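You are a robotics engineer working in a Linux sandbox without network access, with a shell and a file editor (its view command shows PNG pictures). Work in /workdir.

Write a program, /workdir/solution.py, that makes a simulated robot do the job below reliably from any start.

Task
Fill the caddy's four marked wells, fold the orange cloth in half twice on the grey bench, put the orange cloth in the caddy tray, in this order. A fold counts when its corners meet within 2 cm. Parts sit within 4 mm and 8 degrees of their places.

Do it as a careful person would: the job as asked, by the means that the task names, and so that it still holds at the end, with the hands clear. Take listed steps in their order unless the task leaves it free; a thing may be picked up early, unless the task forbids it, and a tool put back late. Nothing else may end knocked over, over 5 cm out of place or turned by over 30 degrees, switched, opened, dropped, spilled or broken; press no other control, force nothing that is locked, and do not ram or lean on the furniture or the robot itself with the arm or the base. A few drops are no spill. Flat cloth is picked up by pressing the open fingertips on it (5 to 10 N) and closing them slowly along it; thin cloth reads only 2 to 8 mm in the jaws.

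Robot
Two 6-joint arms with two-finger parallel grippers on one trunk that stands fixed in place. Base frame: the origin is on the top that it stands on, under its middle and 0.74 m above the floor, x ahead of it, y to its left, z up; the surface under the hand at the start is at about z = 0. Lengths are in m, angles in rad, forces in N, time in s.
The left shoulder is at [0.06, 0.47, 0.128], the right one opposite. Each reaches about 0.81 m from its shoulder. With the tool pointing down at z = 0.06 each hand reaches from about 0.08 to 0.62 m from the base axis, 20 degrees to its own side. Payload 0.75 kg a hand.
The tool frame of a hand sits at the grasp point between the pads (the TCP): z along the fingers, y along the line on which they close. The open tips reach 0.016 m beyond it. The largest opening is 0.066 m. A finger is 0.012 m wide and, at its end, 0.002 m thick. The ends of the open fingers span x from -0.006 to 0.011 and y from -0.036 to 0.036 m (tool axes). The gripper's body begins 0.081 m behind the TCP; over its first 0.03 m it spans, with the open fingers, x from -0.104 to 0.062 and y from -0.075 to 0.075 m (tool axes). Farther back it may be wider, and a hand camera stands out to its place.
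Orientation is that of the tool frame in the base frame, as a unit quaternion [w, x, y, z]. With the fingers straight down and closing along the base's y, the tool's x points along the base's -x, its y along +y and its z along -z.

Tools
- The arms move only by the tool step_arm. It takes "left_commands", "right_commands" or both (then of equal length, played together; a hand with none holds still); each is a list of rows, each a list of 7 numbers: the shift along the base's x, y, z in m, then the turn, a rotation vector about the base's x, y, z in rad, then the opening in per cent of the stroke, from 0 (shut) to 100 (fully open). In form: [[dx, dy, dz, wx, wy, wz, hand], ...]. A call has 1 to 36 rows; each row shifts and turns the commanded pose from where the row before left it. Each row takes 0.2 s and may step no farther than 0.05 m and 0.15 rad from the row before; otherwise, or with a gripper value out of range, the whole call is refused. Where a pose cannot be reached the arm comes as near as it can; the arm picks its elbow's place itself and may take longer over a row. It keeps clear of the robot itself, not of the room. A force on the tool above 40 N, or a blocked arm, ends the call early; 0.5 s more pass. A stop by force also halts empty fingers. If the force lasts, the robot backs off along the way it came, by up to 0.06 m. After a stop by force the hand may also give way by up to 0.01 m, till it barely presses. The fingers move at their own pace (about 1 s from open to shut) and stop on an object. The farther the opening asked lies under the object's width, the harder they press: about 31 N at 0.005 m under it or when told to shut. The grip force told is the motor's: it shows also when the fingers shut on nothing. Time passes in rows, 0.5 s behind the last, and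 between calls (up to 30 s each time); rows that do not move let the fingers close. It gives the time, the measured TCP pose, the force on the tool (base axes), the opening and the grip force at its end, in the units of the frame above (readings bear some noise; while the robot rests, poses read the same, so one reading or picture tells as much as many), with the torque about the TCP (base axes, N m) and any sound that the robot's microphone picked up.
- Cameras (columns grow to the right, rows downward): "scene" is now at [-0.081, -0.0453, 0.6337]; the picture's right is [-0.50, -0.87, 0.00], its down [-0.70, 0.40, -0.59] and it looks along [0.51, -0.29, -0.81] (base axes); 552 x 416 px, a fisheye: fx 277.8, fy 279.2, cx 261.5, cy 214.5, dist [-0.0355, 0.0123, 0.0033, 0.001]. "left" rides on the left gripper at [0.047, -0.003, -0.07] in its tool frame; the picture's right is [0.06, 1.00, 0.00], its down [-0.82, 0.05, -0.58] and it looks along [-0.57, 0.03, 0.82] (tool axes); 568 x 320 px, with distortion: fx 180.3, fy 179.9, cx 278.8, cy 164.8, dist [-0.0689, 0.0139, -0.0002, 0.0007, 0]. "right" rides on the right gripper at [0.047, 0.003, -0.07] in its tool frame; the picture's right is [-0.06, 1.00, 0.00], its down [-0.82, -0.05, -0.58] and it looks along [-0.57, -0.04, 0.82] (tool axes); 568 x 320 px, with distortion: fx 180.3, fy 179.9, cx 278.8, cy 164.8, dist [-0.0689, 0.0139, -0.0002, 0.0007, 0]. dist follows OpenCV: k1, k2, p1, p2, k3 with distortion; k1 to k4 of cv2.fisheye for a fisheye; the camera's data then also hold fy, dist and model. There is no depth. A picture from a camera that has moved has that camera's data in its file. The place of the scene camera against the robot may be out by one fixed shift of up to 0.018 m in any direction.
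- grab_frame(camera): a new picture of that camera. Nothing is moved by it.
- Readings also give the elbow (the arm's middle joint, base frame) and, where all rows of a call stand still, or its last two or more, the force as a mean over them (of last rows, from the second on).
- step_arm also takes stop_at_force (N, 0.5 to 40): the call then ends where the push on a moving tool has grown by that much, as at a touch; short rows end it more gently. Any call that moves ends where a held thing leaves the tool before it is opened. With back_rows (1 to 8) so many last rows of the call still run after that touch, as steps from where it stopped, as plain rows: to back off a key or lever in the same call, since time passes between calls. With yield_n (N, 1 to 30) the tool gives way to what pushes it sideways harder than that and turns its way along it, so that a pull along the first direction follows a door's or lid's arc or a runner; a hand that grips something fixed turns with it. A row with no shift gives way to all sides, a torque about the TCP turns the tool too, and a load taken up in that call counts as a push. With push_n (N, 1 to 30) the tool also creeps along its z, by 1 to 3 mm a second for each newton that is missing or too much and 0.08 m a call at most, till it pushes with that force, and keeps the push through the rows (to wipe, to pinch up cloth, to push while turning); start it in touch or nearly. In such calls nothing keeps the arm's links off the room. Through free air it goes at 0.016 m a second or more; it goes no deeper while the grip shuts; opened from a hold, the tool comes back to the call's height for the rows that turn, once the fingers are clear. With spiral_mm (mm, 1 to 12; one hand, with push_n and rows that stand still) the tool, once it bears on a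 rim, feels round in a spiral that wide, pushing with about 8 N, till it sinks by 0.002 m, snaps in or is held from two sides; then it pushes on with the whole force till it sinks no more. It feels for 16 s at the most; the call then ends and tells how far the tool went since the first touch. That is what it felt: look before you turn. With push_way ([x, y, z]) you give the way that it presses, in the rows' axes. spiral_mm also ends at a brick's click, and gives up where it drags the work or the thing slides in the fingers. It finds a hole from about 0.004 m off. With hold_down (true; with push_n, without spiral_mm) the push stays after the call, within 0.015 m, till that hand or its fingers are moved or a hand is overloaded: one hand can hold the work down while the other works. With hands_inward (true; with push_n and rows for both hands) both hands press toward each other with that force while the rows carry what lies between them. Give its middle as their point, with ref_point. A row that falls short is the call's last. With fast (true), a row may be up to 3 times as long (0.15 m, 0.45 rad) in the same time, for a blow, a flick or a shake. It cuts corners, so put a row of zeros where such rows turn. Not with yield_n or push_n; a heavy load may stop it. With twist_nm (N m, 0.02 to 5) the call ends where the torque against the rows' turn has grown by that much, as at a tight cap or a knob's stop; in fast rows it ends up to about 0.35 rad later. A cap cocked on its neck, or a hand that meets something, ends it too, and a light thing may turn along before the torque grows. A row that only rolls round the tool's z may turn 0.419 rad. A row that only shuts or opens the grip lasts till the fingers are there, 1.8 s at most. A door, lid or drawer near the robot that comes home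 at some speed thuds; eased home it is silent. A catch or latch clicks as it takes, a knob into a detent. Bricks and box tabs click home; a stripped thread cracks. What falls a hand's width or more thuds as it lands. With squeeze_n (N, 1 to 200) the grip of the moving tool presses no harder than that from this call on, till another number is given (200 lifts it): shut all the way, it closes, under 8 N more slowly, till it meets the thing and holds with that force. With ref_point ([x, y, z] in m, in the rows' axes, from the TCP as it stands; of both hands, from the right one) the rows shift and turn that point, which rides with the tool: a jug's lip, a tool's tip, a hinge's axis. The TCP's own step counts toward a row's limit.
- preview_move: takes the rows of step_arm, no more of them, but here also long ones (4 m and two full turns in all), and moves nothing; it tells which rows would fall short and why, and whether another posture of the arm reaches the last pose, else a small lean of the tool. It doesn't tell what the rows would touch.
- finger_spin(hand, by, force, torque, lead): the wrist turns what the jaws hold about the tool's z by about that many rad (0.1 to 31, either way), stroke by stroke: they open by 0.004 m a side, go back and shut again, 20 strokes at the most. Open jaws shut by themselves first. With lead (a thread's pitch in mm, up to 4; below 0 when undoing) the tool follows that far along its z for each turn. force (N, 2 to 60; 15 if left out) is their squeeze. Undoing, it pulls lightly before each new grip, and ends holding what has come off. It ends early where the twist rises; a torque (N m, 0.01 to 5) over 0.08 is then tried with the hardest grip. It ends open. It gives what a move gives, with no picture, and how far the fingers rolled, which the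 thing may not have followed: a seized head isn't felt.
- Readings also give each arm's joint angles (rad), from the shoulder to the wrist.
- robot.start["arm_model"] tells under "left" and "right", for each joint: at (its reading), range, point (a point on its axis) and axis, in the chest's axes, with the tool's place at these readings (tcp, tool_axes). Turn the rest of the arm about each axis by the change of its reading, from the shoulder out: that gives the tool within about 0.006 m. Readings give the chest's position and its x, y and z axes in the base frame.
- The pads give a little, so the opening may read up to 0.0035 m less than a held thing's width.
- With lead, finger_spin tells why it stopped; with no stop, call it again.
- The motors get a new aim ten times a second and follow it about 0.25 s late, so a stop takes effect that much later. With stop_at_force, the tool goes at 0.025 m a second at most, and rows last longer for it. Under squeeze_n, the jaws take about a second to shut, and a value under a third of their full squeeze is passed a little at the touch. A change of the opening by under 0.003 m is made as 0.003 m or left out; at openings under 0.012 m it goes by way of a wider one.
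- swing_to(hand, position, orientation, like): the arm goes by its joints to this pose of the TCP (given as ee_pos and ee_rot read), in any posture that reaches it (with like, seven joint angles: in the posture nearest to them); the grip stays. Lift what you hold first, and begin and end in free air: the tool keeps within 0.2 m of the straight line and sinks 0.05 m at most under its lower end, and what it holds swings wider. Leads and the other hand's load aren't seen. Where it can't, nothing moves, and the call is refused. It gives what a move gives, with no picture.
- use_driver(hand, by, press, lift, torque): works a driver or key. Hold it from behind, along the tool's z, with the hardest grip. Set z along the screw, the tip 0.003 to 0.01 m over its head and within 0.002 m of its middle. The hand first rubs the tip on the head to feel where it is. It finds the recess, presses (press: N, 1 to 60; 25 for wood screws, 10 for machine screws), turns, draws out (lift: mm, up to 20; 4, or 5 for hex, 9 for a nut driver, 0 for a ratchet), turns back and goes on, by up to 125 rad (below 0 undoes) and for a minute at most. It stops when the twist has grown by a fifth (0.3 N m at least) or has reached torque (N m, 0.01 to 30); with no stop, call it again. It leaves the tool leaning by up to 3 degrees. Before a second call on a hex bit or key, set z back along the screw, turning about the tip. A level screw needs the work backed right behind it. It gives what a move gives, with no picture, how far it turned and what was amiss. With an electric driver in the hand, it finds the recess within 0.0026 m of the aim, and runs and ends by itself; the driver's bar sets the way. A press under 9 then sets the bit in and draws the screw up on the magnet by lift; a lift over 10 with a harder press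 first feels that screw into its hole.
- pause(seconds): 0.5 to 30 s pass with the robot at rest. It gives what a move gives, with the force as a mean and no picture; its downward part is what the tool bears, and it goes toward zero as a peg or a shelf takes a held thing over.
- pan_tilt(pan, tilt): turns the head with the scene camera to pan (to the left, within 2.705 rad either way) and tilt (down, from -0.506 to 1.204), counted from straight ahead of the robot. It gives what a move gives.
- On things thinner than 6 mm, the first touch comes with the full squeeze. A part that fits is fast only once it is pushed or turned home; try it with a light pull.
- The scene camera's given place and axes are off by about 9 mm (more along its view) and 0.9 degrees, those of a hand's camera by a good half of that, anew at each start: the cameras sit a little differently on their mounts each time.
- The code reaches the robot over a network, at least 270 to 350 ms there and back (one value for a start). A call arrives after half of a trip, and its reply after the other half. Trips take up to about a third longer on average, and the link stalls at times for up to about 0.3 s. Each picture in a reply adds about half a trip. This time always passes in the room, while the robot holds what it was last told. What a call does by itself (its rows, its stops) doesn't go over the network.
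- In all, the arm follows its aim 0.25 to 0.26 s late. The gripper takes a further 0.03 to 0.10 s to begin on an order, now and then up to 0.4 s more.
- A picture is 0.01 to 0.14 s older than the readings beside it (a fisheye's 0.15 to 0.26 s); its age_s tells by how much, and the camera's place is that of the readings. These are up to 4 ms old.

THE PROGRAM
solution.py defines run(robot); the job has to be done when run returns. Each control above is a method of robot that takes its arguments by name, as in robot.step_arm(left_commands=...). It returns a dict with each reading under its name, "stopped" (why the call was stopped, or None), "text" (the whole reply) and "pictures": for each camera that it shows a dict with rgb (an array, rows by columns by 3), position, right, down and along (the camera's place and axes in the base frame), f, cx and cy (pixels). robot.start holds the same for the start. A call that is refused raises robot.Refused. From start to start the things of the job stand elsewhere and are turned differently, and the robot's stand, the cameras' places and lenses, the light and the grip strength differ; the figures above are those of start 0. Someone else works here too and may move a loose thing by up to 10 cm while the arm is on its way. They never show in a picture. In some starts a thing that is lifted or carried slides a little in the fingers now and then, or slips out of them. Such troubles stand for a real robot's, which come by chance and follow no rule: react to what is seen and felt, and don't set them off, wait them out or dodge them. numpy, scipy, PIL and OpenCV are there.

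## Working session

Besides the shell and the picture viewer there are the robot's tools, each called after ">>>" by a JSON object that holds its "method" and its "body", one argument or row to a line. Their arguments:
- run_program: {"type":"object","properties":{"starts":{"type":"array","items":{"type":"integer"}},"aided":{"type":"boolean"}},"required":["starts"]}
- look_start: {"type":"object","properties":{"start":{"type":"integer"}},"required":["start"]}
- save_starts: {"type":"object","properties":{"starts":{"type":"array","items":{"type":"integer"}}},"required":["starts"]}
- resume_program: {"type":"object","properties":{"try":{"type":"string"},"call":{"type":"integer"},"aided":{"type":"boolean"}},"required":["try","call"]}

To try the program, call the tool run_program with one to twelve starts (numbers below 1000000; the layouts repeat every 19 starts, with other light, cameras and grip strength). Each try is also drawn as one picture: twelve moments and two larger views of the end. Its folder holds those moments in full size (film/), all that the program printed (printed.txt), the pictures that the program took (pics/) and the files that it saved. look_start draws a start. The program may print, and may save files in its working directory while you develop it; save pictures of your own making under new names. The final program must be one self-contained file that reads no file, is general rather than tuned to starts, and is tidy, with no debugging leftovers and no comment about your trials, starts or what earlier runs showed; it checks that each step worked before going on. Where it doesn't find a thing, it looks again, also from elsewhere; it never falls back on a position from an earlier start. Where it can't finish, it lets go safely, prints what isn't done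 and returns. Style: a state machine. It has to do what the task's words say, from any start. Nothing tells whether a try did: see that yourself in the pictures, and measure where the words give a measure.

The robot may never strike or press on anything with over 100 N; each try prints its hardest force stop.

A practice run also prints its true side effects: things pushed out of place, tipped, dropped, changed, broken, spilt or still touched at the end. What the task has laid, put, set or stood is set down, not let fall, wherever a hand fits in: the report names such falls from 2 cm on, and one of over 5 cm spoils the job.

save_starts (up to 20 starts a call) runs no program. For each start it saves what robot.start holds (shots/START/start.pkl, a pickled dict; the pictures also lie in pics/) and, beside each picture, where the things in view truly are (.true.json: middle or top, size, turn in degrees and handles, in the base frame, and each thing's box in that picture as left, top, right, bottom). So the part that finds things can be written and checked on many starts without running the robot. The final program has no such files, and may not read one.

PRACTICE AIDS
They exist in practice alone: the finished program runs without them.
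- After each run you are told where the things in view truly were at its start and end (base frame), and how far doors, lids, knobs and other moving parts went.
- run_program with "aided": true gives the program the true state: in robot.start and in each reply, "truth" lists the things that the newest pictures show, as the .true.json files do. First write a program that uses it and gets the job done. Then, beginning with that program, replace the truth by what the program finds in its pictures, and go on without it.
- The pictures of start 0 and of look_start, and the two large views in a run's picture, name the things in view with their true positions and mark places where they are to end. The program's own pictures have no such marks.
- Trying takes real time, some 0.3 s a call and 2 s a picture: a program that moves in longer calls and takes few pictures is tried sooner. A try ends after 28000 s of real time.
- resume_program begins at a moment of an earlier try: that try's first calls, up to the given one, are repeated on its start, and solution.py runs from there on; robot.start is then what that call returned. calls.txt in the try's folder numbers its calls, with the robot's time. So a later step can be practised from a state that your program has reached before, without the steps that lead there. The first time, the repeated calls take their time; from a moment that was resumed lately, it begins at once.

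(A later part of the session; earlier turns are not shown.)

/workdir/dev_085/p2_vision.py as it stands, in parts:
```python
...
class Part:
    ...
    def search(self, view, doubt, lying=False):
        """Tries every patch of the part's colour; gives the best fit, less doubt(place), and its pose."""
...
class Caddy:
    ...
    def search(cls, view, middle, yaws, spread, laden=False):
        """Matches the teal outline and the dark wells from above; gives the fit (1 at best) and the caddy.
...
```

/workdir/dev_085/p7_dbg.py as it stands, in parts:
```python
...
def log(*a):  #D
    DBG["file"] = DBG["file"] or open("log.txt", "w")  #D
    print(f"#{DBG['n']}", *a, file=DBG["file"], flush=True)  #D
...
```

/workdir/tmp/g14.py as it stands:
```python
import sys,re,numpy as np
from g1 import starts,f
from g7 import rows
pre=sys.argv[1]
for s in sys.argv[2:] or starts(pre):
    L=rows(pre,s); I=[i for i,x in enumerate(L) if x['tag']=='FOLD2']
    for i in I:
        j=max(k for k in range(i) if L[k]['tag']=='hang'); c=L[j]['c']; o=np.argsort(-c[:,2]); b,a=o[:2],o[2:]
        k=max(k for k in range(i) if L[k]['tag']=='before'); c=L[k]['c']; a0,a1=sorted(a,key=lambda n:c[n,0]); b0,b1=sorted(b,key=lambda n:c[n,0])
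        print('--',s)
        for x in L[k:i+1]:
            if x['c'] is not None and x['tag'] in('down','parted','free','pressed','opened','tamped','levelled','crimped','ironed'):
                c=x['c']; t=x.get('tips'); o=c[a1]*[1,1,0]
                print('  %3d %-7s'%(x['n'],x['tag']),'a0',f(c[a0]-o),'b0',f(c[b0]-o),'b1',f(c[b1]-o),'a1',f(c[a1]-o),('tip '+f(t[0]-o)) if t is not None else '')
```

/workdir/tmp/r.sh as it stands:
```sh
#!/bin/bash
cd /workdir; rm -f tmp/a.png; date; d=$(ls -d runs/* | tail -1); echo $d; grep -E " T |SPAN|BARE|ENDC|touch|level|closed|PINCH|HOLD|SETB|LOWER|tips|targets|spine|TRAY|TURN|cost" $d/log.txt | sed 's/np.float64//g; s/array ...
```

```bash
cd /workdir; cat > tmp/g31.py <<'E'
import re,glob,sys,numpy as np,collections
R=collections.defaultdict(list)
for pre in sys.argv[1:]:
  for f in sorted(glob.glob(f'/workdir/runs/{pre}_start*/log.txt')):
    st=None;lv={}
    for l in open(f):
        m=re.search(r'== STATE (\w+)',l)
        if m: st=m[1]
        m=re.search(r'level (\w+) .*\] (-?[\d.]+) miss (-?[\d.]+)',l)
        if m: lv[m[1]]=float(m[2])
        m=re.search(r'touch (\w+) \[(.*)\]',l)
        if m: R[st].append((lv[m[1]],float(m[2].split()[2]),m[1],f.split('/')[3]))
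for k,v in R.items():
    a=np.array([x[:2] for x in v]); print(k,len(v),np.percentile(a[:,0],[0,10,50,90,100]),np.percentile(a[:,1],[0,10,50,90,100]))
    print(sorted(v)[-5:]); print(sorted(v,key=lambda x:x[1])[:5])
E
python tmp/g31.py 081 082 083 084 085; cd tmp; python g14.py 085 2>/dev/null | grep -A16 -E "^-- (59|64|68|72)" | cut -c1-200
```

```text
lift_cloth 346 [-4.9  -0.9   2.    5.55 13.8 ] [-10.7  -4.1  -1.1   1.9   7.5]
[(11.1, -4.1, 'right', '081_start16'), (12.3, -10.7, 'right', '084_start50'), (12.3, -7.1, 'right', '084_start48'), (13.6, -8.7, 'right', '082_start9'), (13.8, -8.3, 'right', '084_start48')]
[(12.3, -10.7, 'right', '084_start50'), (10.0, -10.1, 'right', '081_start1'), (10.2, -9.3, 'right', '085_start66'), (13.6, -8.7, 'right', '082_start9'), (11.1, -8.4, 'right', '085_start69')]
lift_strip 122 [-4.8   1.5   4.75 10.98 12.9 ] [-8.2  -4.29 -0.5   2.79 10.7 ]
[(11.4, -5.1, 'right', '081_start12'), (12.1, -3.9, 'right', '081_start3'), (12.5, -6.4, 'right', '081_start10'), (12.7, -7.3, 'right', '082_start10'), (12.9, -8.2, 'right', '084_start48')]
[(12.9, -8.2, 'right', '084_start48'), (11.2, -7.7, 'right', '084_start41'), (12.7, -7.3, 'right', '082_start10'), (11.1, -7.1, 'right', '082_start3'), (12.5, -6.4, 'right', '081_start10')]
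take_square 58 [-3.6   0.77  3.15  5.91  8.5 ] [-6.5  -5.7  -2.35 -0.57  3.5 ]
[(6.4, -6.4, 'right', '082_start9'), (6.5, -6.5, 'right', '085_start66'), (7.1, -6.4, 'right', '084_start48'), (7.5, -4.9, 'right', '082_start10'), (8.5, -4.2, 'right', '081_start10')]
[(6.4, -6.5, 'right', '084_start47'), (6.5, -6.5, 'right', '085_start66'), (6.4, -6.4, 'right', '082_start9'), (7.1, -6.4, 'right', '084_start48'), (5.7, -5.8, 'right', '084_start49')]
-- 59
  335 down    a0 (-114 -66  18) b0 (-19   2  36) b1 ( -2   8   4) a1 (  0   0   5) tip (-36  -6  15)
  336 parted  a0 (-106 -73  14) b0 (  9 -15  28) b1 ( -3   9   3) a1 (  0   0   5) 
  337 free    a0 (-102 -74  13) b0 ( 20 -18  11) b1 ( -2   8   4) a1 (  0   0   5) 
  341 pressed a0 (-100 -74  10) b0 ( 20 -17  10) b1 ( -3   8   4) a1 (  0   0   5) tip (-55  -2   0)
  342 opened  a0 (-95 -77   9) b0 ( 21 -18  10) b1 ( -1   7   3) a1 (  0   0   5) tip (-35  -2   2)
  343 tamped  a0 (-95 -77   9) b0 ( 20 -16  11) b1 ( -2   6   0) a1 (  0   0   0) tip (-36  -2   0)
  347 levelled a0 (-96 -78   9) b0 ( 22 -21  10) b1 ( -2   6   0) a1 (  0   0   0) tip (-35  -3  -1)
  348 crimped a0 (-87 -83   9) b0 ( 27 -19  10) b1 ( -4   5   0) a1 (  0   0   0) tip (-24  -4   0)
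  350 ironed  a0 (-85 -87   9) b0 ( 26 -18  10) b1 ( -4   7   1) a1 (  0   0   2) 
-- 61
  349 down    a0 ( -8  28  25) b0 ( 26 -32  19) b1 ( 23 -33  14) a1 (  0   0   1) tip ( -6  -3  16)
  350 parted  a0 ( -6  33  23) b0 ( 26 -33  13) b1 ( 24 -33   9) a1 (  0   0   1) 
  351 free    a0 (  0  42  13) b0 ( 28 -27   8) b1 ( 24 -33   9) a1 (  0   0   1) 
  355 pressed a0 (  0  45  15) b0 ( 34 -19   7) b1 ( 24 -33  10) a1 (  0   0   1) tip (-30  -1   7)
  356 opened  a0 (  8  47   1) b0 ( 34 -19  10) b1 ( 24 -32  10) a1 (  0   0   1) tip ( -8   0   9)
  357 tamped  a0 (  9  47   3) b0 ( 34 -20   3) b1 ( 25 -33   4) a1 (  0   0   0) tip ( -8   0   8)
--
-- 64
  356 down    a0 (-33   2  30) b0 (-29  -5  32) b1 (  5 -21   6) a1 (  0   0   1) tip (-38 -23  16)
  357 parted  a0 (-26  11  27) b0 (-15   5  27) b1 (  6 -20   3) a1 (  0   0   1) 
  358 free    a0 (-18  10   9) b0 ( -3   5   4) b1 (  6 -21   6) a1 (  0   0   1) 
  363 pressed a0 (-16  10   9) b0 ( -2   5   2) b1 (  6 -21   6) a1 (  0   0   1) tip (-65 -23   6)
  364 opened  a0 (-12  12  12) b0 ( -1   8   4) b1 (  6 -19   3) a1 (  0   0   1) tip (-44 -20   8)
  365 tamped  a0 (-11  13   3) b0 ( -1   7   6) b1 (  6 -19   3) a1 (  0   0   1) tip (-44 -19   6)
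  369 levelled a0 (-10  14   3) b0 (  1   8   4) b1 (  6 -20   3) a1 (  0   0   1) tip (-43 -18   6)
  370 crimped a0 (-10  12   4) b0 ( -1   7   9) b1 (  7 -15   3) a1 (  0   0   1) tip (-30 -20   6)
  372 ironed  a0 (-14  17   3) b0 (  1  14   3) b1 (  6 -15   3) a1 (  0   0   1) 
-- 66
  346 down    a0 (-31 -21  20) b0 (-31 -16  24) b1 (-17  -9  15) a1 (  0   0   1) tip (-33 -34  15)
  347 parted  a0 (-22 -15  19) b0 (-23 -11  32) b1 (-17 -10  10) a1 (  0   0   1) 
  348 free    a0 (-18 -15  19) b0 (-15  -7  31) b1 (-19  -2  15) a1 (  0   0   1) 
  352 pressed a0 (-14 -16  17) b0 (-15  -7  30) b1 (-19  -2  15) a1 (  0   0   1) tip (-53 -37   6)
  353 opened  a0 ( -8 -17   6) b0 ( -2  -2  17) b1 (-20   0  14) a1 (  0   0   1) tip (-33 -31   7)
  354 tamped  a0 ( -7 -16   2) b0 (  5   0   7) b1 (-20   3  14) a1 (  0   0   1) tip (-32 -29   5)
--
-- 68
  420 down    a0 (-32  -2  14) b0 (-21   5  30) b1 ( -3   3   2) a1 (  0   0   1) tip (-24 -23  17)
  421 parted  a0 (-39  -1  30) b0 (-18   9  29) b1 ( -3   3   4) a1 (  0   0   1) 
  422 free    a0 (-18   6  22) b0 (-11  15   7) b1 ( -3   4   1) a1 (  0   0   1) 
  426 pressed a0 (-18   6  22) b0 (-12  15   8) b1 ( -4   4   2) a1 (  0   0   1) tip (-56 -21  10)
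  427 opened  a0 (-12   9  14) b0 (-11  15   7) b1 ( -4   4   1) a1 (  0   0   1) tip (-34 -20  12)
  428 tamped  a0 (-12  10   8) b0 (-11  15   8) b1 ( -4   4   2) a1 (  0   0   1) tip (-35 -20  10)
  432 levelled a0 (-13  12   8) b0 (-10  15   8) b1 ( -3   4   2) a1 (  0   0   1) tip (-35 -18  10)
  433 crimped a0 (-20   9   8) b0 (-11  14   8) b1 ( -3   4   3) a1 (  0   0   1) tip (-23 -20  10)
  435 ironed  a0 (-20  14  13) b0 (-10  17   6) b1 ( -3   4   1) a1 (  0   0   1) 
-- 71
  339 down    a0 (-31  -3  14) b0 (-13  -9  26) b1 ( -2  -6   5) a1 (  0   0   5) tip (-19 -29  16)
  340 parted  a0 (-30  -3  23) b0 ( -9  -4  24) b1 ( -3  -7   5) a1 (  0   0   4) 
  341 free    a0 (-22  -9  24) b0 ( -4  -6  18) b1 ( -2  -6   6) a1 (  0   0   5) 
  345 pressed a0 (-22  -9  24) b0 ( -3  -6  17) b1 ( -2  -6   5) a1 (  0   0   5) tip (-52 -31  11)
  346 opened  a0 ( -3  -6  10) b0 (  0  -5   6) b1 ( -2  -7   4) a1 (  0   0   4) tip (-30 -31  13)
  347 tamped  a0 ( -2  -6   6) b0 (  1  -5   3) b1 ( -1  -7   2) a1 (  0   0   1) tip (-28 -31  11)
--
-- 72
  304 down    a0 (-22   0  30) b0 (-15  13  38) b1 ( -8  22   7) a1 (  0   0   6) tip (-34 -14  15)
  305 parted  a0 (-16   7  27) b0 (-13  19  25) b1 ( -8  22  10) a1 (  0   0   7) 
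  306 free    a0 (-11   7  22) b0 ( -9  25   6) b1 ( -8  22   3) a1 (  0   0   5) 
  310 pressed a0 (-10   6  22) b0 ( -9  25   6) b1 ( -7  22   3) a1 (  0   0   5) tip (-58 -18   5)
  311 opened  a0 ( -5   9   5) b0 ( -9  25   3) b1 ( -8  21   1) a1 (  0   0   3) tip (-38 -13   6)
  312 tamped  a0 ( -5  10   2) b0 ( -9  25   4) b1 ( -8  22   1) a1 (  0   0   0) tip (-38 -11   4)
  316 levelled a0 ( -4  10   2) b0 ( -8  25   4) b1 ( -7  22   1) a1 (  0   0   0) tip (-37 -11   4)
  317 crimped a0 ( -7   9   2) b0 (-12  18  12) b1 (-11  20   0) a1 (  0   0   0) tip (-27 -10   4)
  319 ironed  a0 ( -6  14   9) b0 (-10  25   8) b1 ( -9  23   1) a1 (  0   0   3) 
```

```bash
cd /workdir; grep -A75 "STATE lift_strip" runs/085_start59/log.txt | grep -vE "TRUTH|   (move|grip|settle)" | sed -E 's/np.float64//g' | cut -c1-200; grep -E "T (over|high|down)|HOLD" runs/085_start59/log.txt | tail -12 | cut -c1-160
```

```text
#306 == STATE lift_strip 587.0 air duster
#311 corner left 0.85 0.89 [0.2105 0.1369 0.    ] off [-5.  8.  0.] vis 1.0 used 1.9 true (0, array([ 7, -4,  2]))
#312 corner right 0.85 0.91 [ 0.2115 -0.0106  0.    ] off [5. 4. 0.] vis 3.0 used 2.8 true (1, array([  1, 121,   1]))
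#312 T before 0.5 0.015 [217 133   2] [213 110   1] [489 103   5] [487 112   2] meet [9, 23]
#320 level left [(2.0), (4.8)] 1.0 miss -0.047 y_z 0.014
#320 level right [(8.2), (13.9)] 8.3 miss -0.090 y_z -0.051
#320 touch left [1.  1.  1.9]
#320 touch right [-6.2 -0.8 -2. ]
#322 closed left [-0.6 24.8  3.6] 0.0062
#322 closed right [ -5.1 -23.6  -3.1] 0.0076
#323 T peeled 0.42 0.041 [264 123  40] [222  81   1] [482  91   5] [480 100   3] meet [9]
#323 PINCH 90 {'left': (0.02499740802923942), 'right': (0.02474912661340587)} [(0.89), (0.91)]
#323 HOLD left 0.002 23.7 (0, array([ 6, 13, 18]))
#323 HOLD right 0.0066 2.9 (1, array([-45,  75, -20]))
#324 T up 0.39 0.069 [288 117  67] [233  63   1] [482  91   5] [480 100   3] meet [9]
#324 HOLD left 0.002 23.6 (0, array([ 6, 11, 19]))
#324 HOLD right 0.0064 2.9 (1, array([-46,  51, -47]))
#325 BARE 0.041666666666666664 1.0
#325 == STATE raise_strip 614.4 air duster
#326 T over 0.31 0.127 [227 120 126] [193  42  46] [372 103   5] [370 111   3] meet [8]
#326   tips [array([0.2237, 0.1089, 0.1072]), array([0.2193, 0.017 , 0.1092])]
#326 AIM [361.  70.   0.] 5
#327 EDGES left [  7. -23.] [0.53]
#328 EDGES right [ 24. -11.] [0.2]
#328 LOWER 1 [(array([0.3643, 0.118 , 0.    ]), (3, array([ 6, -7,  4]))), (array([ 0.3871, -0.0109,  0.    ]), (2, array([-16, 114,   5])))]
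#328 AIM [360.  48.   0.] -3
#329 T high 0.29 0.088 [290 111  86] [227  41  17] [371 103   5] [370 111   4] meet [8]
#329   tips [array([0.2824, 0.1015, 0.0661]), array([0.28  , 0.0107, 0.0652])]
#329 HOLD left 0.002 24.0 (0, array([ 8,  9, 20]))
#329 HOLD right 0.0064 3.2 (1, array([-53,  30, -48]))
#329 AIM [360.  48.   0.] -3
#330 EDGES left [-1. -1.] [0.71]
#331 EDGES right [-9. -2.] [0.26]
#323 HOLD right 0.0066 2.9 (1, array([-45,  75, -20]))
#324 HOLD left 0.002 23.6 (0, array([ 6, 11, 19]))
#324 HOLD right 0.0064 2.9 (1, array([-46,  51, -47]))
#326 T over 0.31 0.127 [227 120 126] [193  42  46] [372 103   5] [370 111   3] meet [8]
#329 T high 0.29 0.088 [290 111  86] [227  41  17] [371 103   5] [370 111   4] meet [8]
#329 HOLD left 0.002 24.0 (0, array([ 8,  9, 20]))
#329 HOLD right 0.0064 3.2 (1, array([-53,  30, -48]))
#332 T high 0.28 0.057 [329 107  55] [243  42  18] [372 103   5] [370 111   4] meet [8, 65, 66]
#332 HOLD left 0.002 24.1 (0, array([11, 10, 21]))
#332 HOLD right 0.0063 2.3 (1, array([-67,  34, -16]))
#335 T down 0.25 0.041 [355 106  36] [260  38  18] [374 104   5] [372 112   4] meet [8, 36, 36]
#367 HOLD right 0.0029 24.3 (1, array([-49,  24,  -9]))
```

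```bash
cd /workdir; for s in 57 66 72; do echo "## $s"; grep -m1 -A16 "STATE close_fold" runs/085_start$s/log.txt >/dev/null; awk '/STATE close_fold/{n++} n==1' runs/085_start$s/log.txt | grep -B8 -A12 -m1 "T down" | grep -v TRUTH | sed -E 's/np.float64//g' | cut -c1-170; done
```

```text
## 57
#317    move left [0.2893 0.1437 0.0289] lag [-0.8 -6.2  8.7] [-2.5 -0.3 -1.1] F [3.7, -20.0, 2.7] 0.0021 33.0
#317    move right [ 0.2961 -0.0852  0.0289] lag [-1.9  4.4 10.5] [ 2.2 -0.6  1.5] F [1.9, 22.7, -0.8] 0.0021 33.1
#317    settle [array([ 0.8,  7. , -8.7]), array([  1.8,  -5.1, -10.6])]
#318    move left [0.2901 0.1507 0.0203] lag [ -2.5 -11.   10.9] [-2.4 -0.8 -2.1] F [1.8, -25.8, 3.4] 0.0021 32.7
#318    move right [ 0.2979 -0.0903  0.0184] lag [-5.1 10.4 15.8] [ 2.8 -1.   2.3] F [0.0, 23.5, 2.9] 0.0021 33.6
#318    settle [array([ 1.5,  4.9, -2.4]), array([ 3.1, -6.3, -5.4])]
#319    move left [0.2916 0.1557 0.0179] lag [ -5.6 -15.2  10.2] [-2.4 -0.8 -2.9] F [1.4, -28.8, 1.9] 0.0021 32.8
#319    move right [ 0.3011 -0.0965  0.013 ] lag [-10.   16.4  16.1] [ 3.  -1.2  3.4] F [-1.3, 25.8, 3.0] 0.0021 32.9
#319 T down 0.46 0.025 [ 302 -104    9] [276 165   5] [278 164   1] [300 -97  10] meet [4, 7]
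#319   tips [array([0.296 , 0.1408, 0.0153]), array([ 0.3012, -0.0796,  0.0164])] [0.0021, 0.0021]
#320    grip left 0.035 0.1 [0.3105 0.1731 0.027 ] [0.1, -0.1, 10.4]
#320    grip right 0.0347 0.1 [ 0.3261 -0.1146  0.0257] [2.2, 1.2, 4.2]
#320 T parted 0.48 0.015 [283 -71   3] [296 203   2] [291 188   0] [292 -76  11] meet [13, 15]
#321    move left [0.2662 0.1549 0.0613] lag [12.9 20.5 -5.9] [1.1 0.1 2.8] F [4.0, -7.8, -5.7] 0.036 0.2
#321    move right [ 0.2756 -0.0973  0.0564] lag [ 19.6 -23.8  -2.7] [-1.  -0.3 -3.2] F [4.1, 7.2, -4.7] 0.0353 0.1
#321 T free 0.49 0.015 [283 -69   3] [289 205   2] [283 190   1] [293 -73  11] meet [13, 16]
#322    move left [0.3228 0.1547 0.0281] lag [-0.5 -0.8  7.2] [-0.3 -0.2  0.6] F [1.4, -1.3, 4.7] 0.0042 0.2
#322    move right [ 0.3302 -0.0941  0.0281] lag [-0.2  0.1  7.3] [ 0.3 -0.2 -1.2] F [1.2, 1.2, 3.5] 0.0032 0.1
#323    grip left 0.0042 0.1 [0.3225 0.154  0.0261] [0.9, -3.0, 4.5]
#323    grip right 0.0032 0.0 [ 0.3296 -0.0944  0.0242] [1.1, 0.9, 4.4]
#324    grip left 0.0042 0.0 [0.3232 0.1532 0.0177] [1.1, -0.9, 8.5]
## 66
#292    move left [0.2899 0.2494 0.0289] lag [ 0.3 -4.5  8.5] [-1.6 -0.  -1.6] F [2.2, -19.5, 3.2] 0.0021 23.1
#292    move right [0.2751 0.0255 0.0289] lag [-2.2  5.4 15.1] [ 2.5 -0.7  1.3] F [3.1, 22.9, 3.0] 0.0017 32.2
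#292    settle [array([-0.3,  5.1, -8.5]), array([  2. ,  -6.2, -15.1])]
#293    move left [0.2897 0.2545 0.0205] lag [-1.5 -9.7  9.4] [-1.6 -0.4 -2.9] F [0.4, -24.8, 2.1] 0.0021 22.6
#293    move right [0.2772 0.0192 0.0138] lag [-6.3 10.4 18.8] [ 3.3 -1.   2.5] F [1.1, 25.6, 4.2] 0.0017 31.9
#293    settle [array([ 1.6,  5.5, -1. ]), array([ 4. , -5.3, -3.8])]
#294    move left [0.2913 0.26   0.0194] lag [ -5.6 -15.6   8.7] [-1.5 -0.3 -4. ] F [0.9, -31.5, -0.8] 0.0021 23.0
#294    move right [0.2811 0.0139 0.01  ] lag [-11.4  14.2  16.5] [ 3.3 -0.9  3.2] F [2.6, 33.5, 1.2] 0.0017 32.4
#294 T down 0.46 0.026 [266  -3   1] [263 -13  16] [295 268  18] [282 269   1] meet [18, 21]
#294   tips [array([0.2956, 0.2438, 0.0152]), array([0.2797, 0.0277, 0.0137])] [0.0021, 0.0017]
#295    grip left 0.0348 0.0 [0.3075 0.2798 0.0267] [2.3, -2.5, 3.6]
#295    grip right 0.0346 0.0 [0.2999 0.0061 0.0342] [-1.2, -4.4, 13.7]
#295 T parted 0.49 0.021 [285 -25   1] [287 -36  18] [268 231  17] [270 252   1] meet [20, 26]
#296    move left [0.2659 0.2617 0.0629] lag [11.  23.1 -5.4] [1.3 0.4 2.7] F [3.6, -3.9, -3.6] 0.0359 0.0
#296    move right [0.2557 0.0156 0.0535] lag [ 17.8 -19.4  -8.2] [-1.7 -0.1 -2.3] F [2.0, 9.3, -5.0] 0.0359 0.1
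#296 T free 0.48 0.017 [271 -35   1] [270 -46  15] [266 220  17] [268 240   1] meet [17, 25]
#297    move left [0.3243 0.2571 0.0281] lag [-1.2 -0.3  5.7] [-0.  -0.4  0.3] F [-0.2, -1.0, 3.5] 0.0038 0.1
#297    move right [0.3082 0.0133 0.0281] lag [ 0.2  1.6 14.6] [ 0.9 -0.4 -1.7] F [0.8, 1.0, 3.6] 0.0038 0.1
#298    grip left 0.0038 0.0 [0.3234 0.2562 0.0257] [1.0, -0.3, 4.0]
#298    grip right 0.0038 0.1 [0.3082 0.0151 0.0307] [0.4, 0.9, 4.8]
#299    grip left 0.0038 0.1 [0.3232 0.2565 0.0172] [1.1, -1.4, 3.6]
## 72
#251    move left [0.314  0.1528 0.0289] lag [ 1.5 -2.9 10. ] [-1.6 -0.6 -0.1] F [0.2, -3.3, 3.5] 0.0022 32.7
#251    move right [ 0.3087 -0.0676  0.0289] lag [-0.4  3.5  8.8] [ 1.1 -0.4  0.2] F [2.5, 7.8, -0.7] 0.002 32.9
#251    settle [array([ -1.6,   3.3, -10.1]), array([ 0.3, -3.8, -8.8])]
#252    move left [0.3124 0.1562 0.0189] lag [-0.1 -6.7 12.3] [-1.5 -1.1 -0.9] F [0.2, -5.9, 4.8] 0.0022 33.0
#252    move right [ 0.309  -0.0714  0.0201] lag [-2.2  5.4 13.8] [ 1.3 -0.9  0.6] F [1.2, 7.8, 3.0] 0.002 33.0
#252    settle [array([ 1.5,  3.8, -2.4]), array([ 1.7, -2. , -5.1])]
#253    move left [0.3139 0.16   0.0164] lag [-3.  -9.5 11.7] [-1.5 -1.  -1.5] F [-0.8, -7.2, 4.1] 0.0022 33.0
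#253    move right [ 0.3107 -0.0734  0.015 ] lag [-4.4  7.8 14.9] [ 1.4 -0.9  1.1] F [0.5, 8.1, 3.7] 0.002 33.3
#253 T down 0.44 0.032 [305 176  30] [318 169   8] [299 -96   1] [309 -89  20] meet [22, 26]
#253   tips [array([0.321 , 0.1507, 0.0153]), array([ 0.3163, -0.0664,  0.0171])] [0.0022, 0.002]
#254    grip left 0.0351 0.1 [0.3232 0.1613 0.0297] [-0.4, -1.1, 5.3]
#254    grip right 0.0357 0.1 [ 0.3167 -0.0755  0.0274] [0.7, 1.0, 1.3]
#254 T parted 0.47 0.02 [307 176  20] [312 182   0] [295 -95   1] [311 -92   7] meet [17, 21]
#255    move left [0.2884 0.1606 0.0599] lag [4.  2.3 1.4] [-0.1 -0.6  0.4] F [3.6, -7.1, -4.3] 0.036 0.1
#255    move right [ 0.2853 -0.0728  0.0585] lag [ 3.9 -2.6  1.3] [-0.2 -0.7 -0.3] F [2.4, 9.7, -3.7] 0.0357 0.0
#255 T free 0.48 0.018 [292 172  17] [310 181  10] [296 -95   1] [295 -89   5] meet [7, 21]
#256    move left [0.348  0.162  0.0281] lag [0.1 0.2 7.8] [-0.4 -0.5  0.5] F [1.2, -0.5, 3.1] 0.004 0.1
#256    move right [ 0.3422 -0.0784  0.0281] lag [-0.  -0.1 11.6] [ 0.3 -0.5 -1.4] F [0.5, 1.4, 4.9] 0.0034 0.1
#257    grip left 0.004 0.0 [0.348  0.1623 0.026 ] [-0.3, -1.2, 3.7]
#257    grip right 0.0034 0.0 [ 0.3426 -0.0779  0.0283] [1.1, 1.5, 4.6]
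#258    grip left 0.0038 0.1 [0.3485 0.1616 0.0171] [0.0, 0.1, 7.7]
```

```bash
cd /workdir; cat > tmp/g32.py <<'E'
import re,glob,sys,numpy as np
for pre in sys.argv[1:]:
  for f in sorted(glob.glob(f'/workdir/runs/{pre}_start*/log.txt')):
    L=open(f).read().split('\n')
    for n in (1,2):
      e=[i for i,l in enumerate(L) if 'T FOLD%d'%n in l]
      if not e: continue
      e=e[-1]; s=[i for i in range(e) if 'PINCH' in L[i]][-1]
      d=[i for i in range(s,e) if 'T free' in L[i]][0]
      out=[];prev=None
      for l in L[s:d]:
        m=re.search(r'move (\w+) \[(.*?)\] lag \[(.*?)\] \[.*F \[(.*?)\]',l)
        if m:
            v=(float(m[2].split()[1])*1000,float(m[3].split()[1]),float(m[4].split(',')[1]))
            if m[1]=='left': prev=v
            elif prev: out.append('%d/%d'%(prev[1]-v[1],(v[2]-prev[2])/2)); prev=None
      print(f.split('/')[3],n,' '.join(out))
E
python tmp/g32.py 084 085
```

```text
084_start40 1 0/-6 -10/6 0/10 3/10 3/10 -2/4 -2/2 -1/1 2/3
084_start40 2 6/-3 6/-4 2/-6 1/-5 0/-6 1/-6
084_start41 1 1/-6 -7/7 3/6 0/10 2/10 -4/1 -3/1 -2/0 3/2
084_start41 2 6/-5 5/-6 0/-7 2/-8 -1/-7 -4/1 -9/2 0/-5
084_start45 1 -8/-4 -8/15 -7/1 -4/10 -4/20 -7/21 -13/22 -18/23 31/3
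084_start45 2 5/-6 5/-6 -1/-9 2/-7 2/-1 2/1
084_start47 1 0/-8 -8/8 3/11 1/11 2/10 0/5 1/4 1/2 2/4
084_start47 2 7/-5 4/-7 0/-5 5/-8 1/-8 1/4
084_start48 1 0/-3 -8/12 3/-2 1/5 1/11 -2/9 -7/6 -5/8
084_start48 2 4/-7 6/-8 -1/-9 -1/8 1/-8 1/0 0/2 0/-6
084_start49 1 1/-8 -4/-4 1/11 -1/3 2/11 -1/7 -2/4 -2/3 1/1
084_start49 2 4/-1 5/-5 1/-6 0/-8 0/-9 3/1
084_start50 1 0/-3 -7/11 5/-1 1/5 1/12 0/7 0/3 2/3
084_start51 1 0/0 -5/5 1/11 3/5 2/10 -2/4 -2/3 -2/1 1/5
084_start51 2 4/-4 4/-5 3/-6 1/-7 0/-8 1/0
084_start52 1 -2/1 -11/9 8/-4 1/-2 2/-6 0/6 5/1 5/-2 3/9
084_start52 2 3/-1 5/-4 1/-5 1/-7 4/-4 4/3 4/6 3/-7
084_start54 1 -4/-6 -5/9 -1/13 1/4 3/-5 1/8 5/1 4/-1 3/7
084_start54 2 4/-5 2/-4 1/-7 0/-7 0/-8 -2/2 -4/4 0/-7
084_start55 1 -1/-5 -4/6 -2/3 4/7 4/12 1/8 3/5 4/1
084_start55 2 6/0 3/-5 3/-8 0/-6 1/-8 4/1
084_start56 1 -3/-4 -6/11 1/13 0/11 -2/12 -7/8 -14/11 -21/12 9/7
084_start56 2 10/-3 5/-7 1/-7 -1/-3 5/-7 5/-7 2/-5
085_start57 1 -16/2 -14/21 -13/17 -10/20 -9/23 -10/21 -21/24 -31/27 44/7
085_start57 2 3/1 2/-2 2/-1 2/-4 0/-6 4/-4
085_start59 1 1/-5 -6/8 1/11 0/10 0/10 -3/7 -6/6 -9/8 1/7
085_start59 2 3/-5 1/-6 0/-6 -1/-6 0/-5 -3/-5
085_start61 1 -3/5 -6/7 0/12 -2/12 -2/12 -2/6 -4/7 -6/7 13/1
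085_start61 2 6/-1 3/-5 1/-8 0/4 1/-7 1/-5 0/0
085_start62 1 -2/0 -10/3 0/6 2/11 3/10 2/5 4/0 10/2
085_start62 2 4/-2 5/-4 1/-4 0/-4 2/-7 1/1 0/4 4/-5
085_start64 1 -3/-5 -4/3 3/-3 1/0 -3/11 -3/7 -2/8 0/5
085_start64 2 9/-4 2/-6 0/-7 0/-8 0/-7 -1/1
085_start66 1 -12/5 -8/11 -11/15 -7/19 -7/25 -9/21 -20/25 -29/32 42/6
085_start66 2 7/-4 4/-6 1/-6 6/-8 4/-7 4/-8 2/0
085_start68 1 0/-6 -7/6 2/11 0/5 0/10 -2/4 -1/5 3/1
085_start68 2 5/-2 5/-7 1/-7 0/-8 -6/-7 -9/3 -2/-5
085_start71 1 0/-7 -9/10 4/3 0/1 1/-2 -1/8 0/1 1/1 1/0
085_start71 2 4/-3 4/-4 0/-6 0/-7 -1/-5 -2/5 -3/4 1/-6
085_start72 1 -1/-3 -9/11 0/12 0/11 -1/12 -6/5 -12/6 -17/7 4/8
085_start72 2 8/-1 3/-7 0/-6 1/-6 0/-7 -2/-5
```

```bash
cd /workdir; cat > tmp/g33.py <<'E'
import re,glob,sys,numpy as np,collections
R=[]
for pre in sys.argv[1:]:
  for f in sorted(glob.glob(f'/workdir/runs/{pre}_start*/log.txt')):
    st=None;c={}
    for l in open(f):
        m=re.search(r'== STATE (\w+)',l)
        if m: st=m[1]
        m=re.search(r'corner (\w+) \S+ (\S+) \[(.*?)\]',l)
        if m: c[m[1]]=[float(v) for v in m[3].split()[:2]]+[float(m[2])]
        m=re.search(r'closed (\w+) \[(.*)\] (\S+)',l)
        if m and st=='lift_cloth': R.append((m[1],*c[m[1]],abs(float(m[2].split()[1])),float(m[3]),f.split('/')[3]))
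for h in ('left','right'):
  for lo,hi in ((0,.15),(.15,.2),(.2,.3),(.3,.4),(.4,1)):
    v=[r for r in R if r[0]==h and lo<=r[1]<hi]
    if v: print(h,lo,len(v),'sweep',np.percentile([r[4] for r in v],[10,50,90]).round(),'empty',[(r[6],r[3]) for r in v if r[5]<0.0015])
E
python tmp/g33.py 081 082 083 084 085; grep -h SETBACK runs/08[1-5]_start*/log.txt | sed -E 's/#[0-9]+ //; s/row [0-9]+//' | cut -c1-80 | sort | uniq -c | sort -rn; cat dev/build.sh; cat tmp/sm.py | head -40; sed -n 1,60p dev/p1_base.py
```

```text
left 0 10 sweep [20. 23. 24.] empty []
left 0.15 40 sweep [23. 25. 27.] empty []
left 0.2 38 sweep [23. 26. 28.] empty []
left 0.3 43 sweep [22. 29. 31.] empty []
left 0.4 42 sweep [19. 22. 29.] empty []
right 0 32 sweep [16. 19. 23.] empty [('085_start73', 0.05), ('085_start73', 0.84), ('085_start73', 0.05)]
right 0.15 31 sweep [20. 23. 26.] empty [('083_start16', 0.93), ('084_start54', 0.95), ('085_start73', 0.05)]
right 0.2 47 sweep [20. 22. 28.] empty [('084_start54', 0.89)]
right 0.3 36 sweep [17. 22. 30.] empty [('081_start1', 0.5), ('085_start73', 0.91)]
right 0.4 27 sweep [18. 24. 32.] empty []
     23 SETBACK the arm fell short of its aim
     19 SETBACK the caddy is not in sight
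     18 SETBACK the cloth's corner is not where it was
     12 SETBACK the wells cannot be made out
     12 SETBACK the cloth is not in the fingers
     10 SETBACK the folded cloth is not where it was
     10 SETBACK stopped in  (right hand): the held thing left the tool; the commanded po
      7 SETBACK the lower half of the cloth has stayed behind
      5 SETBACK stopped in  (right hand): the force on the tool passed its limit at 40 N
      3 SETBACK stopped in  (left hand): the force on the tool passed its limit at 40 N 
      3 SETBACK a layer of the cloth has stayed behind
      2 SETBACK the cloth is not in sight
      1 SETBACK stopped in  (right hand): the force on the tool passed its limit at 41 N
      1 SETBACK stopped in  (left hand): the held thing left the tool; the commanded pos
      1 SETBACK stopped in  (left hand): the arm was blocked (hand on the other arm); th
      1 SETBACK stopped in  (left hand): the arm was blocked (arm near the other arm); t
#!/bin/bash
# build.sh [final]
cd /workdir
if [ "$1" = final ]; then for f in dev/p[1-9]_*.py; do case $f in *dbg*) continue;; esac; grep -v '  #D$' $f; [ $f != dev/p8_job.py ] && echo; done > solution.py
else for f in dev/p[1-9]_*.py $1; do cat $f; echo; done > solution.py; fi
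python -c "import solution" && wc -l solution.py
import pickle,sys,numpy as np
sys.path.insert(0,'/workdir')
import solution as S
from solution import *
S.log=lambda *a: print(*a)
S.show=lambda *a,**k: None
def mk(d):
    v=View.__new__(View); v.__dict__.update(d); v.mask=lambda *a:d['m']; return v
D=pickle.load(open('ds2.pkl','rb'))
for d in D[:6]:
    one=d['fold']=='FOLD1'
    J=Job.__new__(Job)
    class A: pass
    J.tilts={h:[] for h in HANDS}; J.arms=A(); J.arms.pose={h:(0,tool_axes(1.5)) for h in HANDS}; J.creases=[] if one else [AHEAD]; J.insets=dict(zip(HANDS,d['ins']))
    for i,lk in enumerate(d['looks']):
        J.arms.look=lambda h: mk(lk['V'][h]); J.arms.point=lambda h,_: lk['tips'][HANDS.index(h)]
        t=lk['tips']; across=unit(level(t[0]-t[1])); along=np.cross(across,UP)*(-1 if one else 1)
        if i==0:
            J.hold=Hold(level(t.mean(0))-0.07*along,along,np.linalg.norm(t[0]-t[1]))
            J.guess_targets(along if one else turn(VEER*UP)@along, SIDE if one else SIDE/2+0.005)
        print(d['fold'],d['st'],lk['tag'], J.see_targets(0.06 if i==0 else 0.04), (1000*lk['c'][np.argsort(lk['c'][:,2])[:2]]).round().tolist())
"""Fill the caddy's wells, fold the cloth twice and lay it in the caddy's tray."""
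from collections import Counter, namedtuple
from contextlib import suppress
from itertools import permutations, product

import cv2
import numpy as np
from scipy.ndimage import gaussian_filter1d, maximum_filter1d
from scipy.spatial.transform import Rotation

# ---------------------------------------------------------------- geometry

UP = np.array([0.0, 0.0, 1.0])
HANDS = ("left", "right")
SHOULDER = {"left": np.array([0.06, 0.47, 0.128]), "right": np.array([0.06, -0.47, 0.128])}
UPPER_ARM, FOREARM, WRIST_TO_TCP = 0.3059, 0.3, 0.2
ROCK = 0.09                                 # how far a hand is rocked to find how level its jaws are
SLACK = np.array([0.015, 0.045, 0.03, 0.012, 0.018, 0.016])     # more than friction lets each joint trail by
STROKE = 0.066
TIP = np.array([0.003, 0.0, 0.016])         # middle of the fingertips, tool axes
WALL_X, TALL = 0.72, 0.5
POLE = np.array([[0.0, 0.0, 0.045, TALL]])  # the head's pole as an obstacle: x, y, radius, top


def first(pair):
    return pair[0]


def unit(v):
    return v / (np.linalg.norm(v, axis=-1, keepdims=True) + 1e-12)


def wrap(angle):
    return (angle + np.pi) % (2 * np.pi) - np.pi


def level(v, z=0.0):
    """The same place on the bench, at height z."""
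    return np.array([v[0], v[1], z])


def way(angle):
    return np.array([np.cos(angle), np.sin(angle), 0.0])


def bearing(v):
    return np.arctan2(v[1], v[0])


def turn(rotvec):
    return Rotation.from_rotvec(rotvec).as_matrix()


def turn_between(start, end):
    return Rotation.from_matrix(end @ start.T).as_rotvec()


def tool_axes(yaw, lean=0.0, toward=None):
    """Fingers down, the camera facing along yaw, then the fingers leant toward a bearing."""
    toward = yaw if toward is None else toward
```

```bash
cd /workdir; for f in runs/08[3-5]_start*/log.txt; do awk -v f=$f '/== STATE/{st=$4} /SETBACK/{ if ($0 !~ /caddy is not|wells cannot/) print f, st, $0}' $f; done | sed -E 's/runs\///; s/\/log.txt//' | cut -c1-150; cat dev/p7_dbg.py
```

```text
083_start1 take_square #323 SETBACK the lower half of the cloth has stayed behind
083_start11 take_square #336 SETBACK the lower half of the cloth has stayed behind
083_start16 lift_cloth #225 SETBACK the cloth is not in the fingers
083_start16 lift_cloth #247 SETBACK the cloth is not in the fingers
083_start16 lift_cloth #267 SETBACK stopped in row 3 (right hand): the held thing left the tool; the commanded pose is now the measured one
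083_start18 close_fold #257 SETBACK stopped in row 1 (left hand): the held thing left the tool; the commanded pose is now the measured one
083_start18 spread_cloth #293 SETBACK stopped in row 7 (right hand): the force on the tool passed its limit at 40 N (the readings are from after the s
083_start18 spread_cloth #296 SETBACK stopped in row 6 (right hand): the force on the tool passed its limit at 40 N (the readings are from after the s
083_start18 spread_cloth #356 SETBACK stopped in row 2 (left hand): the force on the tool passed its limit at 40 N (the readings are from after the st
083_start2 lift_strip #282 SETBACK a layer of the cloth has stayed behind
084_start41 take_square #320 SETBACK the lower half of the cloth has stayed behind
084_start45 take_square #361 SETBACK the cloth is not in the fingers
084_start45 take_square #369 SETBACK the folded cloth is not where it was
084_start45 take_square #375 SETBACK the folded cloth is not where it was
084_start45 take_square #381 SETBACK the folded cloth is not where it was
084_start45 take_square #387 SETBACK the folded cloth is not where it was
084_start45 take_square #393 SETBACK the cloth is not in sight
084_start45 take_square #399 SETBACK the cloth is not in sight
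084_start45 take_square #406 SETBACK the arm fell short of its aim
084_start45 free_cloth #407 SETBACK the arm fell short of its aim
084_start45 take_square #421 SETBACK the folded cloth is not where it was
084_start45 take_square #427 SETBACK the folded cloth is not where it was
084_start45 take_square #433 SETBACK the folded cloth is not where it was
084_start45 take_square #439 SETBACK the folded cloth is not where it was
084_start45 take_square #445 SETBACK the folded cloth is not where it was
084_start45 take_square #451 SETBACK the folded cloth is not where it was
084_start48 lift_cloth #221 SETBACK stopped in row 3 (left hand): the arm was blocked (arm near the other arm); the commanded pose is now the measured
084_start49 lift_cloth #244 SETBACK stopped in row 19 (left hand): the force on the tool passed its limit at 40 N (the readings are from after the sto
084_start49 take_square #493 SETBACK the lower half of the cloth has stayed behind
084_start50 lift_strip #310 SETBACK the cloth's corner is not where it was
084_start50 lift_strip #319 SETBACK the cloth's corner is not where it was
084_start50 lift_strip #328 SETBACK the cloth's corner is not where it was
084_start50 lift_strip #337 SETBACK the cloth's corner is not where it was
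084_start50 lift_strip #346 SETBACK the cloth's corner is not where it was
084_start50 lift_strip #355 SETBACK the cloth's corner is not where it was
084_start50 lift_strip #364 SETBACK the cloth's corner is not where it was
084_start50 lift_strip #373 SETBACK the cloth's corner is not where it was
084_start50 lift_strip #382 SETBACK the cloth's corner is not where it was
084_start50 lift_strip #391 SETBACK the cloth's corner is not where it was
084_start50 lift_strip #400 SETBACK the cloth's corner is not where it was
084_start50 lift_strip #409 SETBACK the cloth's corner is not where it was
084_start50 lift_strip #418 SETBACK the cloth's corner is not where it was
084_start50 lift_strip #427 SETBACK the cloth's corner is not where it was
084_start50 lift_strip #436 SETBACK the cloth's corner is not where it was
084_start50 lift_strip #445 SETBACK the cloth's corner is not where it was
084_start51 carry_part #33 SETBACK stopped in row 4 (right hand): the held thing left the tool; the commanded pose is now the measured one
084_start54 lift_cloth #218 SETBACK the cloth is not in the fingers
084_start54 lift_cloth #240 SETBACK the cloth is not in the fingers
084_start54 take_square #420 SETBACK the lower half of the cloth has stayed behind
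084_start55 carry_part #130 SETBACK stopped in row 5 (right hand): the held thing left the tool; the commanded pose is now the measured one
084_start56 lift_cloth #211 SETBACK the arm fell short of its aim
084_start56 lift_cloth #233 SETBACK the arm fell short of its aim
084_start56 lift_cloth #255 SETBACK the arm fell short of its aim
084_start56 take_square #488 SETBACK the lower half of the cloth has stayed behind
084_start56 take_square #505 SETBACK the lower half of the cloth has stayed behind
085_start57 carry_part #19 SETBACK stopped in row 5 (right hand): the held thing left the tool; the commanded pose is now the measured one
085_start59 lift_cloth #176 SETBACK stopped in row 3 (left hand): the arm was blocked (hand on the other arm); the commanded pose is now the measured 
085_start62 carry_part #15 SETBACK stopped in row 5 (right hand): the held thing left the tool; the commanded pose is now the measured one
085_start68 lift_cloth #212 SETBACK the arm fell short of its aim
085_start68 free_cloth #213 SETBACK stopped in row 3 (right hand): the force on the tool passed its limit at 40 N (the readings are from after the sto
085_start69 spread_cloth #220 SETBACK stopped in row 4 (right hand): the force on the tool passed its limit at 40 N (the readings are from after the s
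085_start69 spread_cloth #224 SETBACK stopped in row 6 (right hand): the force on the tool passed its limit at 41 N (the readings are from after the s
085_start71 smooth_cloth #245 SETBACK the arm fell short of its aim
085_start73 lift_cloth #201 SETBACK the cloth is not in the fingers
085_start73 lift_cloth #224 SETBACK stopped in row 3 (right hand): the held thing left the tool; the commanded pose is now the measured one
085_start73 lift_cloth #257 SETBACK stopped in row 3 (right hand): the held thing left the tool; the commanded pose is now the measured one
085_start73 lay_half #293 SETBACK stopped in row 3 (right hand): the held thing left the tool; the commanded pose is now the measured one
085_start73 lift_cloth #357 SETBACK the cloth is not in the fingers
085_start73 lift_cloth #408 SETBACK the cloth is not in the fingers
085_start74 carry_part #140 SETBACK stopped in row 6 (right hand): the held thing left the tool; the commanded pose is now the measured one
import time, pickle  #D
np.set_printoptions(precision=4, suppress=True, linewidth=220)  #D
DBG = dict(n=0, file=None, truth=None, count=0)  #D
def log(*a):  #D
    DBG["file"] = DBG["file"] or open("log.txt", "w")  #D
    print(f"#{DBG['n']}", *a, file=DBG["file"], flush=True)  #D
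def draw(view, pixels, save=False, colour=(0, 255, 255), k=2):  #D
    if not hasattr(view, "im"): view.im = cv2.resize(np.uint8(np.clip(view.rgb * 170, 0, 255))[..., ::-1].copy(), None, fx=k, fy=k, interpolation=cv2.INTER_CUBIC)  #D
    for p in np.clip(pixels, -999, 999): cv2.circle(view.im, (int((p[0] + .5) * k), int((p[1] + .5) * k)), 1, colour, -1)  #D
    cv2.imwrite(f"d{DBG['n']:04d}.jpg", view.im)  #D
def keep(name, image): cv2.imwrite(f"{name}{DBG['n']:04d}.jpg", image)  #D
class Spy:  #D
    def __init__(s, robot): s.r, s.start, s.Refused, s.f = robot, robot.start, robot.Refused, open("data.pkl", "wb"); DBG["truth"] = robot.start.get("truth"); s.fix()  #D
    def fix(s):  #D
        if "left" not in (s.start.get("pictures") or {}) or "right" not in s.start["pictures"] or "left_ee_pos" not in s.start:  #D
            s.start = dict(s.pause(seconds=0.5)); s.start["pictures"] = {h: s.grab_frame(camera=h)["pictures"][h] for h in HANDS}  #D
    def __getattr__(s, name):  #D
        def call(**k):  #D
            r = getattr(s.r, name)(**k); DBG["n"] += 1  #D
            if r.get("truth"): DBG["truth"] = r["truth"]  #D
            q = {a: v for a, v in r.items() if a != "pictures"}; q["pictures"] = {c: {a: v for a, v in p.items() if a != "rgb"} for c, p in (r.get("pictures") or {}).items()}  #D
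            pickle.dump(dict(n=DBG["n"], name=name, k=k, r=q), s.f); s.f.flush()  #D
            return r  #D
        return call  #D
def truth(name="orange cloth"): return next((t for t in DBG["truth"] or [] if t["name"] == name), None)  #D
def show(outline, corners=(), marks=(), name="c"):  #D
    plan = outline.plan; k = 420 / plan.size; im = cv2.resize(np.uint8(np.clip(plan.lay(outline.view, outline.view.rgb) * 170, 0, 255))[..., ::-1].transpose(1, 0, 2)[::-1, ::-1].copy(), None, fx=k, fy=k, interpolation=cv2.INTER_CUBIC)  #D
    px = lambda p: tuple(int(v) for v in (plan.size - 0.5 - plan.cells(p)[::-1]) * k)  #D
    for i, c in enumerate(corners):  #D
        cv2.line(im, px(c.tip), px(c.tip - 0.015 * c.inward), (255, 0, 0), 1); cv2.putText(im, f"{c.score:.2f}"[1:], px(c.tip - 0.02 * c.inward), 0, 0.4, (255, 0, 0), 1)  #D
    for m in marks: cv2.circle(im, px(m), 4, (0, 0, 255), 1)  #D
    t = truth()  #D
    if t:  #D
        for i, c in enumerate(t["own_corners"]): cv2.putText(im, str(i), tuple(np.add(px(np.array(c)), (-4, 4))), 0, 0.4, (0, 110, 0), 1)  #D
        log("TRUTH", t["lies_open"], np.array(t["own_corners"]).ravel())  #D
    keep(name, im)  #D
def snap(view, name): keep(name, cv2.cvtColor(np.uint8(np.clip(view.rgb * 170, 0, 255)), cv2.COLOR_RGB2BGR))  #D
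def T(tag):  #D
    t = truth()  #D
    if t:  #D
        c = np.array(t["own_corners"]); d = np.linalg.norm(c[:, None] - c, axis=2) * 1000  #D
        log("T", tag, t["lies_open"], t["top_z"], " ".join(str(np.round(1000 * p).astype(int)) for p in c), "meet", sorted(int(d[i, j]) for i in range(4) for j in range(i) if d[i, j] < 70))  #D
def near_truth(p):  #D
    t = truth()  #D
    if t:  #D
        c = np.array(t["own_corners"]) - p; i = np.linalg.norm(c, axis=1).argmin(); return int(i), np.round(1000 * c[i]).astype(int)  #D
```

```bash
cd /workdir; sh(){ grep -B$3 -A$4 "^#$2 SETBACK" runs/$1/log.txt | grep -v TRUTH | sed -E 's/np.float64//g' | cut -c1-$5; echo; }; sh 085_start59 176 12 1 200; grep -B1 -A3 "PAIR" runs/085_start59/log.txt | head -8 | cut -c1-200; sh 085_start68 212 16 6 330; sh 085_start71 245 10 2 330; sh 084_start48 221 8 1 200
```

```text
#172    move left [0.4181 0.1848 0.041 ] lag [14.7 13.3  6.3] [-0.1 -0.4  1.5] F [3.2, 6.9, 4.2] 0.0655 0.1
#172    move right [0.3827 0.0486 0.0429] lag [ 12.6 -10.9  -3.5] [-0.9  0.4 -1.2] F [-9.8, -19.3, -0.6] 0.0659 0.0
#173 corner left 0.9 0.87 [0.4164 0.2053 0.    ] off [-4. -2.  0.] vis 1.3 used 1.3 true (2, array([ 55, -42,  19]))
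#174 corner right 0.05 0.05 [0.3738 0.0291 0.    ] off [-2. -0.  0.] vis 0.8 used 0.0 true (3, array([ 33, -82,   1]))
#174 T before 0.5 0.03 [633  86   1] [504 106   1] [471 163  19] [407 -53   1] meet [68]
#175    move left [0.4144 0.1801 0.023 ] lag [19.4 18.9  5.6] [-0.7 -0.7  3.1] F [3.3, 18.1, 10.2] 0.0595 0.0
#175    move right [0.384  0.0495 0.0249] lag [12.8 -9.7 -1.5] [-0.8  0.  -0.8] F [0.3, -12.3, 3.2] 0.0601 0.2
#175    settle [array([-19.4, -18.9,  -5.6]), array([-12.8,   9.7,   1.5])]
#176 STOP stopped in row 3 (left hand): the arm was blocked (hand on the other arm); the commanded pose is now the measured one
#176 SETBACK stopped in row 3 (left hand): the arm was blocked (hand on the other arm); the commanded pose is now the measured one
#176 == STATE free_cloth 328.4 air duster

#168 == STATE judge_open 316.6 air duster
#168 PAIR -1.0 184 166 [(np.float64(0.4), -104, 0), (np.float64(0.4), 76, 26)]
#168 == STATE lift_cloth 316.6 air duster
#169    move left [0.4193 0.1823 0.116 ] lag [-3.9  2.1  3.4] [-0.1  0.5  0.2] F [-6.2, 4.8, -0.3] 0.0655 0.0
#169    move right [0.3749 0.0027 0.1179] lag [-2.3 -2.8 -6. ] [-0.2  0.2 -0. ] F [-6.2, -7.9, 0.4] 0.0659 0.0
--
#191 == STATE judge_open 359.9 air duster
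#191 PAIR 1.8 264 -117 [(np.float64(0.4), -27, 9), (np.float64(0.8), 153, 9)]
left_finger_force: 0.0
left_joint angles: [0.618, 0.367, 0.0, 1.463, 0.131, 1.307, -1.328]
left_elbow: [0.1929, 0.376, 0.387]
right_ee_pos: [0.3458, -0.0326, 0.1198]
right_ee_rot: [-0.057, -0.467, 0.881, -0.055]
right_wrist_force: [-6.5, -24.9, 3.1]
right_ft_torque: [2.61, -0.28, -0.9]
right_finger_gap: 0.066
right_finger_force: 0.0
right_joint angles: [1.007, 0.782, 0.0, 0.728, -0.038, 1.785, 0.024]
right_elbow: [0.196, -0.2559, 0.2993]
left joints allow a turn about the tool's z of: [1.745, -4.363]
right joints allow a turn about the tool's z of: [2.967, -2.967]
chest position: [-0.0001, -0.0001, 0.128]
chest axes: [[1.0, 0.0, 0.0], [0.0, 1.0, 0.0], [0.0, 0.0, 1.0]]
head pan, tilt: [0.0, 1.002]
#212 SETBACK the arm fell short of its aim
#212 == STATE free_cloth 397.5 air duster
#213 STOP stopped in row 3 (right hand): the force on the tool passed its limit at 40 N (the readings are from after the stop); the commanded pose is now the measured one
#213 SETBACK stopped in row 3 (right hand): the force on the tool passed its limit at 40 N (the readings are from after the stop); the commanded pose is now the measured one
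#213 == STATE free_cloth 398.9 air duster
#214    move left [0.4067 0.1647 0.1938] lag [ -0.4   0.  -14.5] [0.8 1.4 0. ] F [0.4, -0.3, -4.1] 0.066 0.1
#214    move right [ 0.3332 -0.0223  0.1792] lag [  4.5  -1.9 -13.3] [-1.4  1.1 -0.9] F [0.8, 2.6, -6.4] 0.066 0.0

right_ft_torque: [0.21, -0.03, -0.05]
right_finger_gap: 0.0032
right_finger_force: 0.0
right_joint angles: [0.911, 0.901, 0.0, 0.824, 0.073, 0.792, -0.042]
right_elbow: [0.227, -0.2552, 0.268]
left joints allow a turn about the tool's z of: [1.745, -4.363]
right joints allow a turn about the tool's z of: [2.967, -2.967]
chest position: [0.0001, -0.0001, 0.1282]
chest axes: [[1.0, 0.0, 0.0], [0.0, 1.0, 0.0], [0.0, 0.0, 1.0]]
head pan, tilt: [0.0, 1.0]
#245 SETBACK the arm fell short of its aim
#245 == STATE free_cloth 475.1 air duster
#246    move left [0.2048 0.2927 0.1488] lag [ 0.6 -1.2 -0.6] [ 0.1  0.1 -0.1] F [1.8, -1.7, -5.2] 0.0032 0.1

#218    move left [0.2036 0.2148 0.0404] lag [4.7 6.2 0.5] [ 0.9 -0.1  4.8] F [-0.4, 13.9, -2.2] 0.066 0.0
#218    move right [0.2561 0.0747 0.0426] lag [20.8 -7.6  6.7] [ 0.6 -0.2 -0.5] F [-3.4, -26.2, 9.1] 0.0657 0.0
#219 corner left 0.88 0.81 [0.1934 0.2379 0.    ] off [-2.  4.  0.] vis -1.4 used -1.4 true (0, array([-2, -8,  1]))
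#220 corner right 0.05 0.05 [0.2575 0.0461 0.    ] off [3. 8. 0.] vis -1.6 used 0.0 true (1, array([47, 11,  1]))
#220 T before 0.68 0.028 [191 230   1] [304  57   1] [456  -5   5] [400 182   1] meet []
#221 STOP stopped in row 3 (left hand): the arm was blocked (arm near the other arm); the commanded pose is now the measured one
#221 SETBACK stopped in row 3 (left hand): the arm was blocked (arm near the other arm); the commanded pose is now the measured one
#221 == STATE free_cloth 403.2 spray bottle
```

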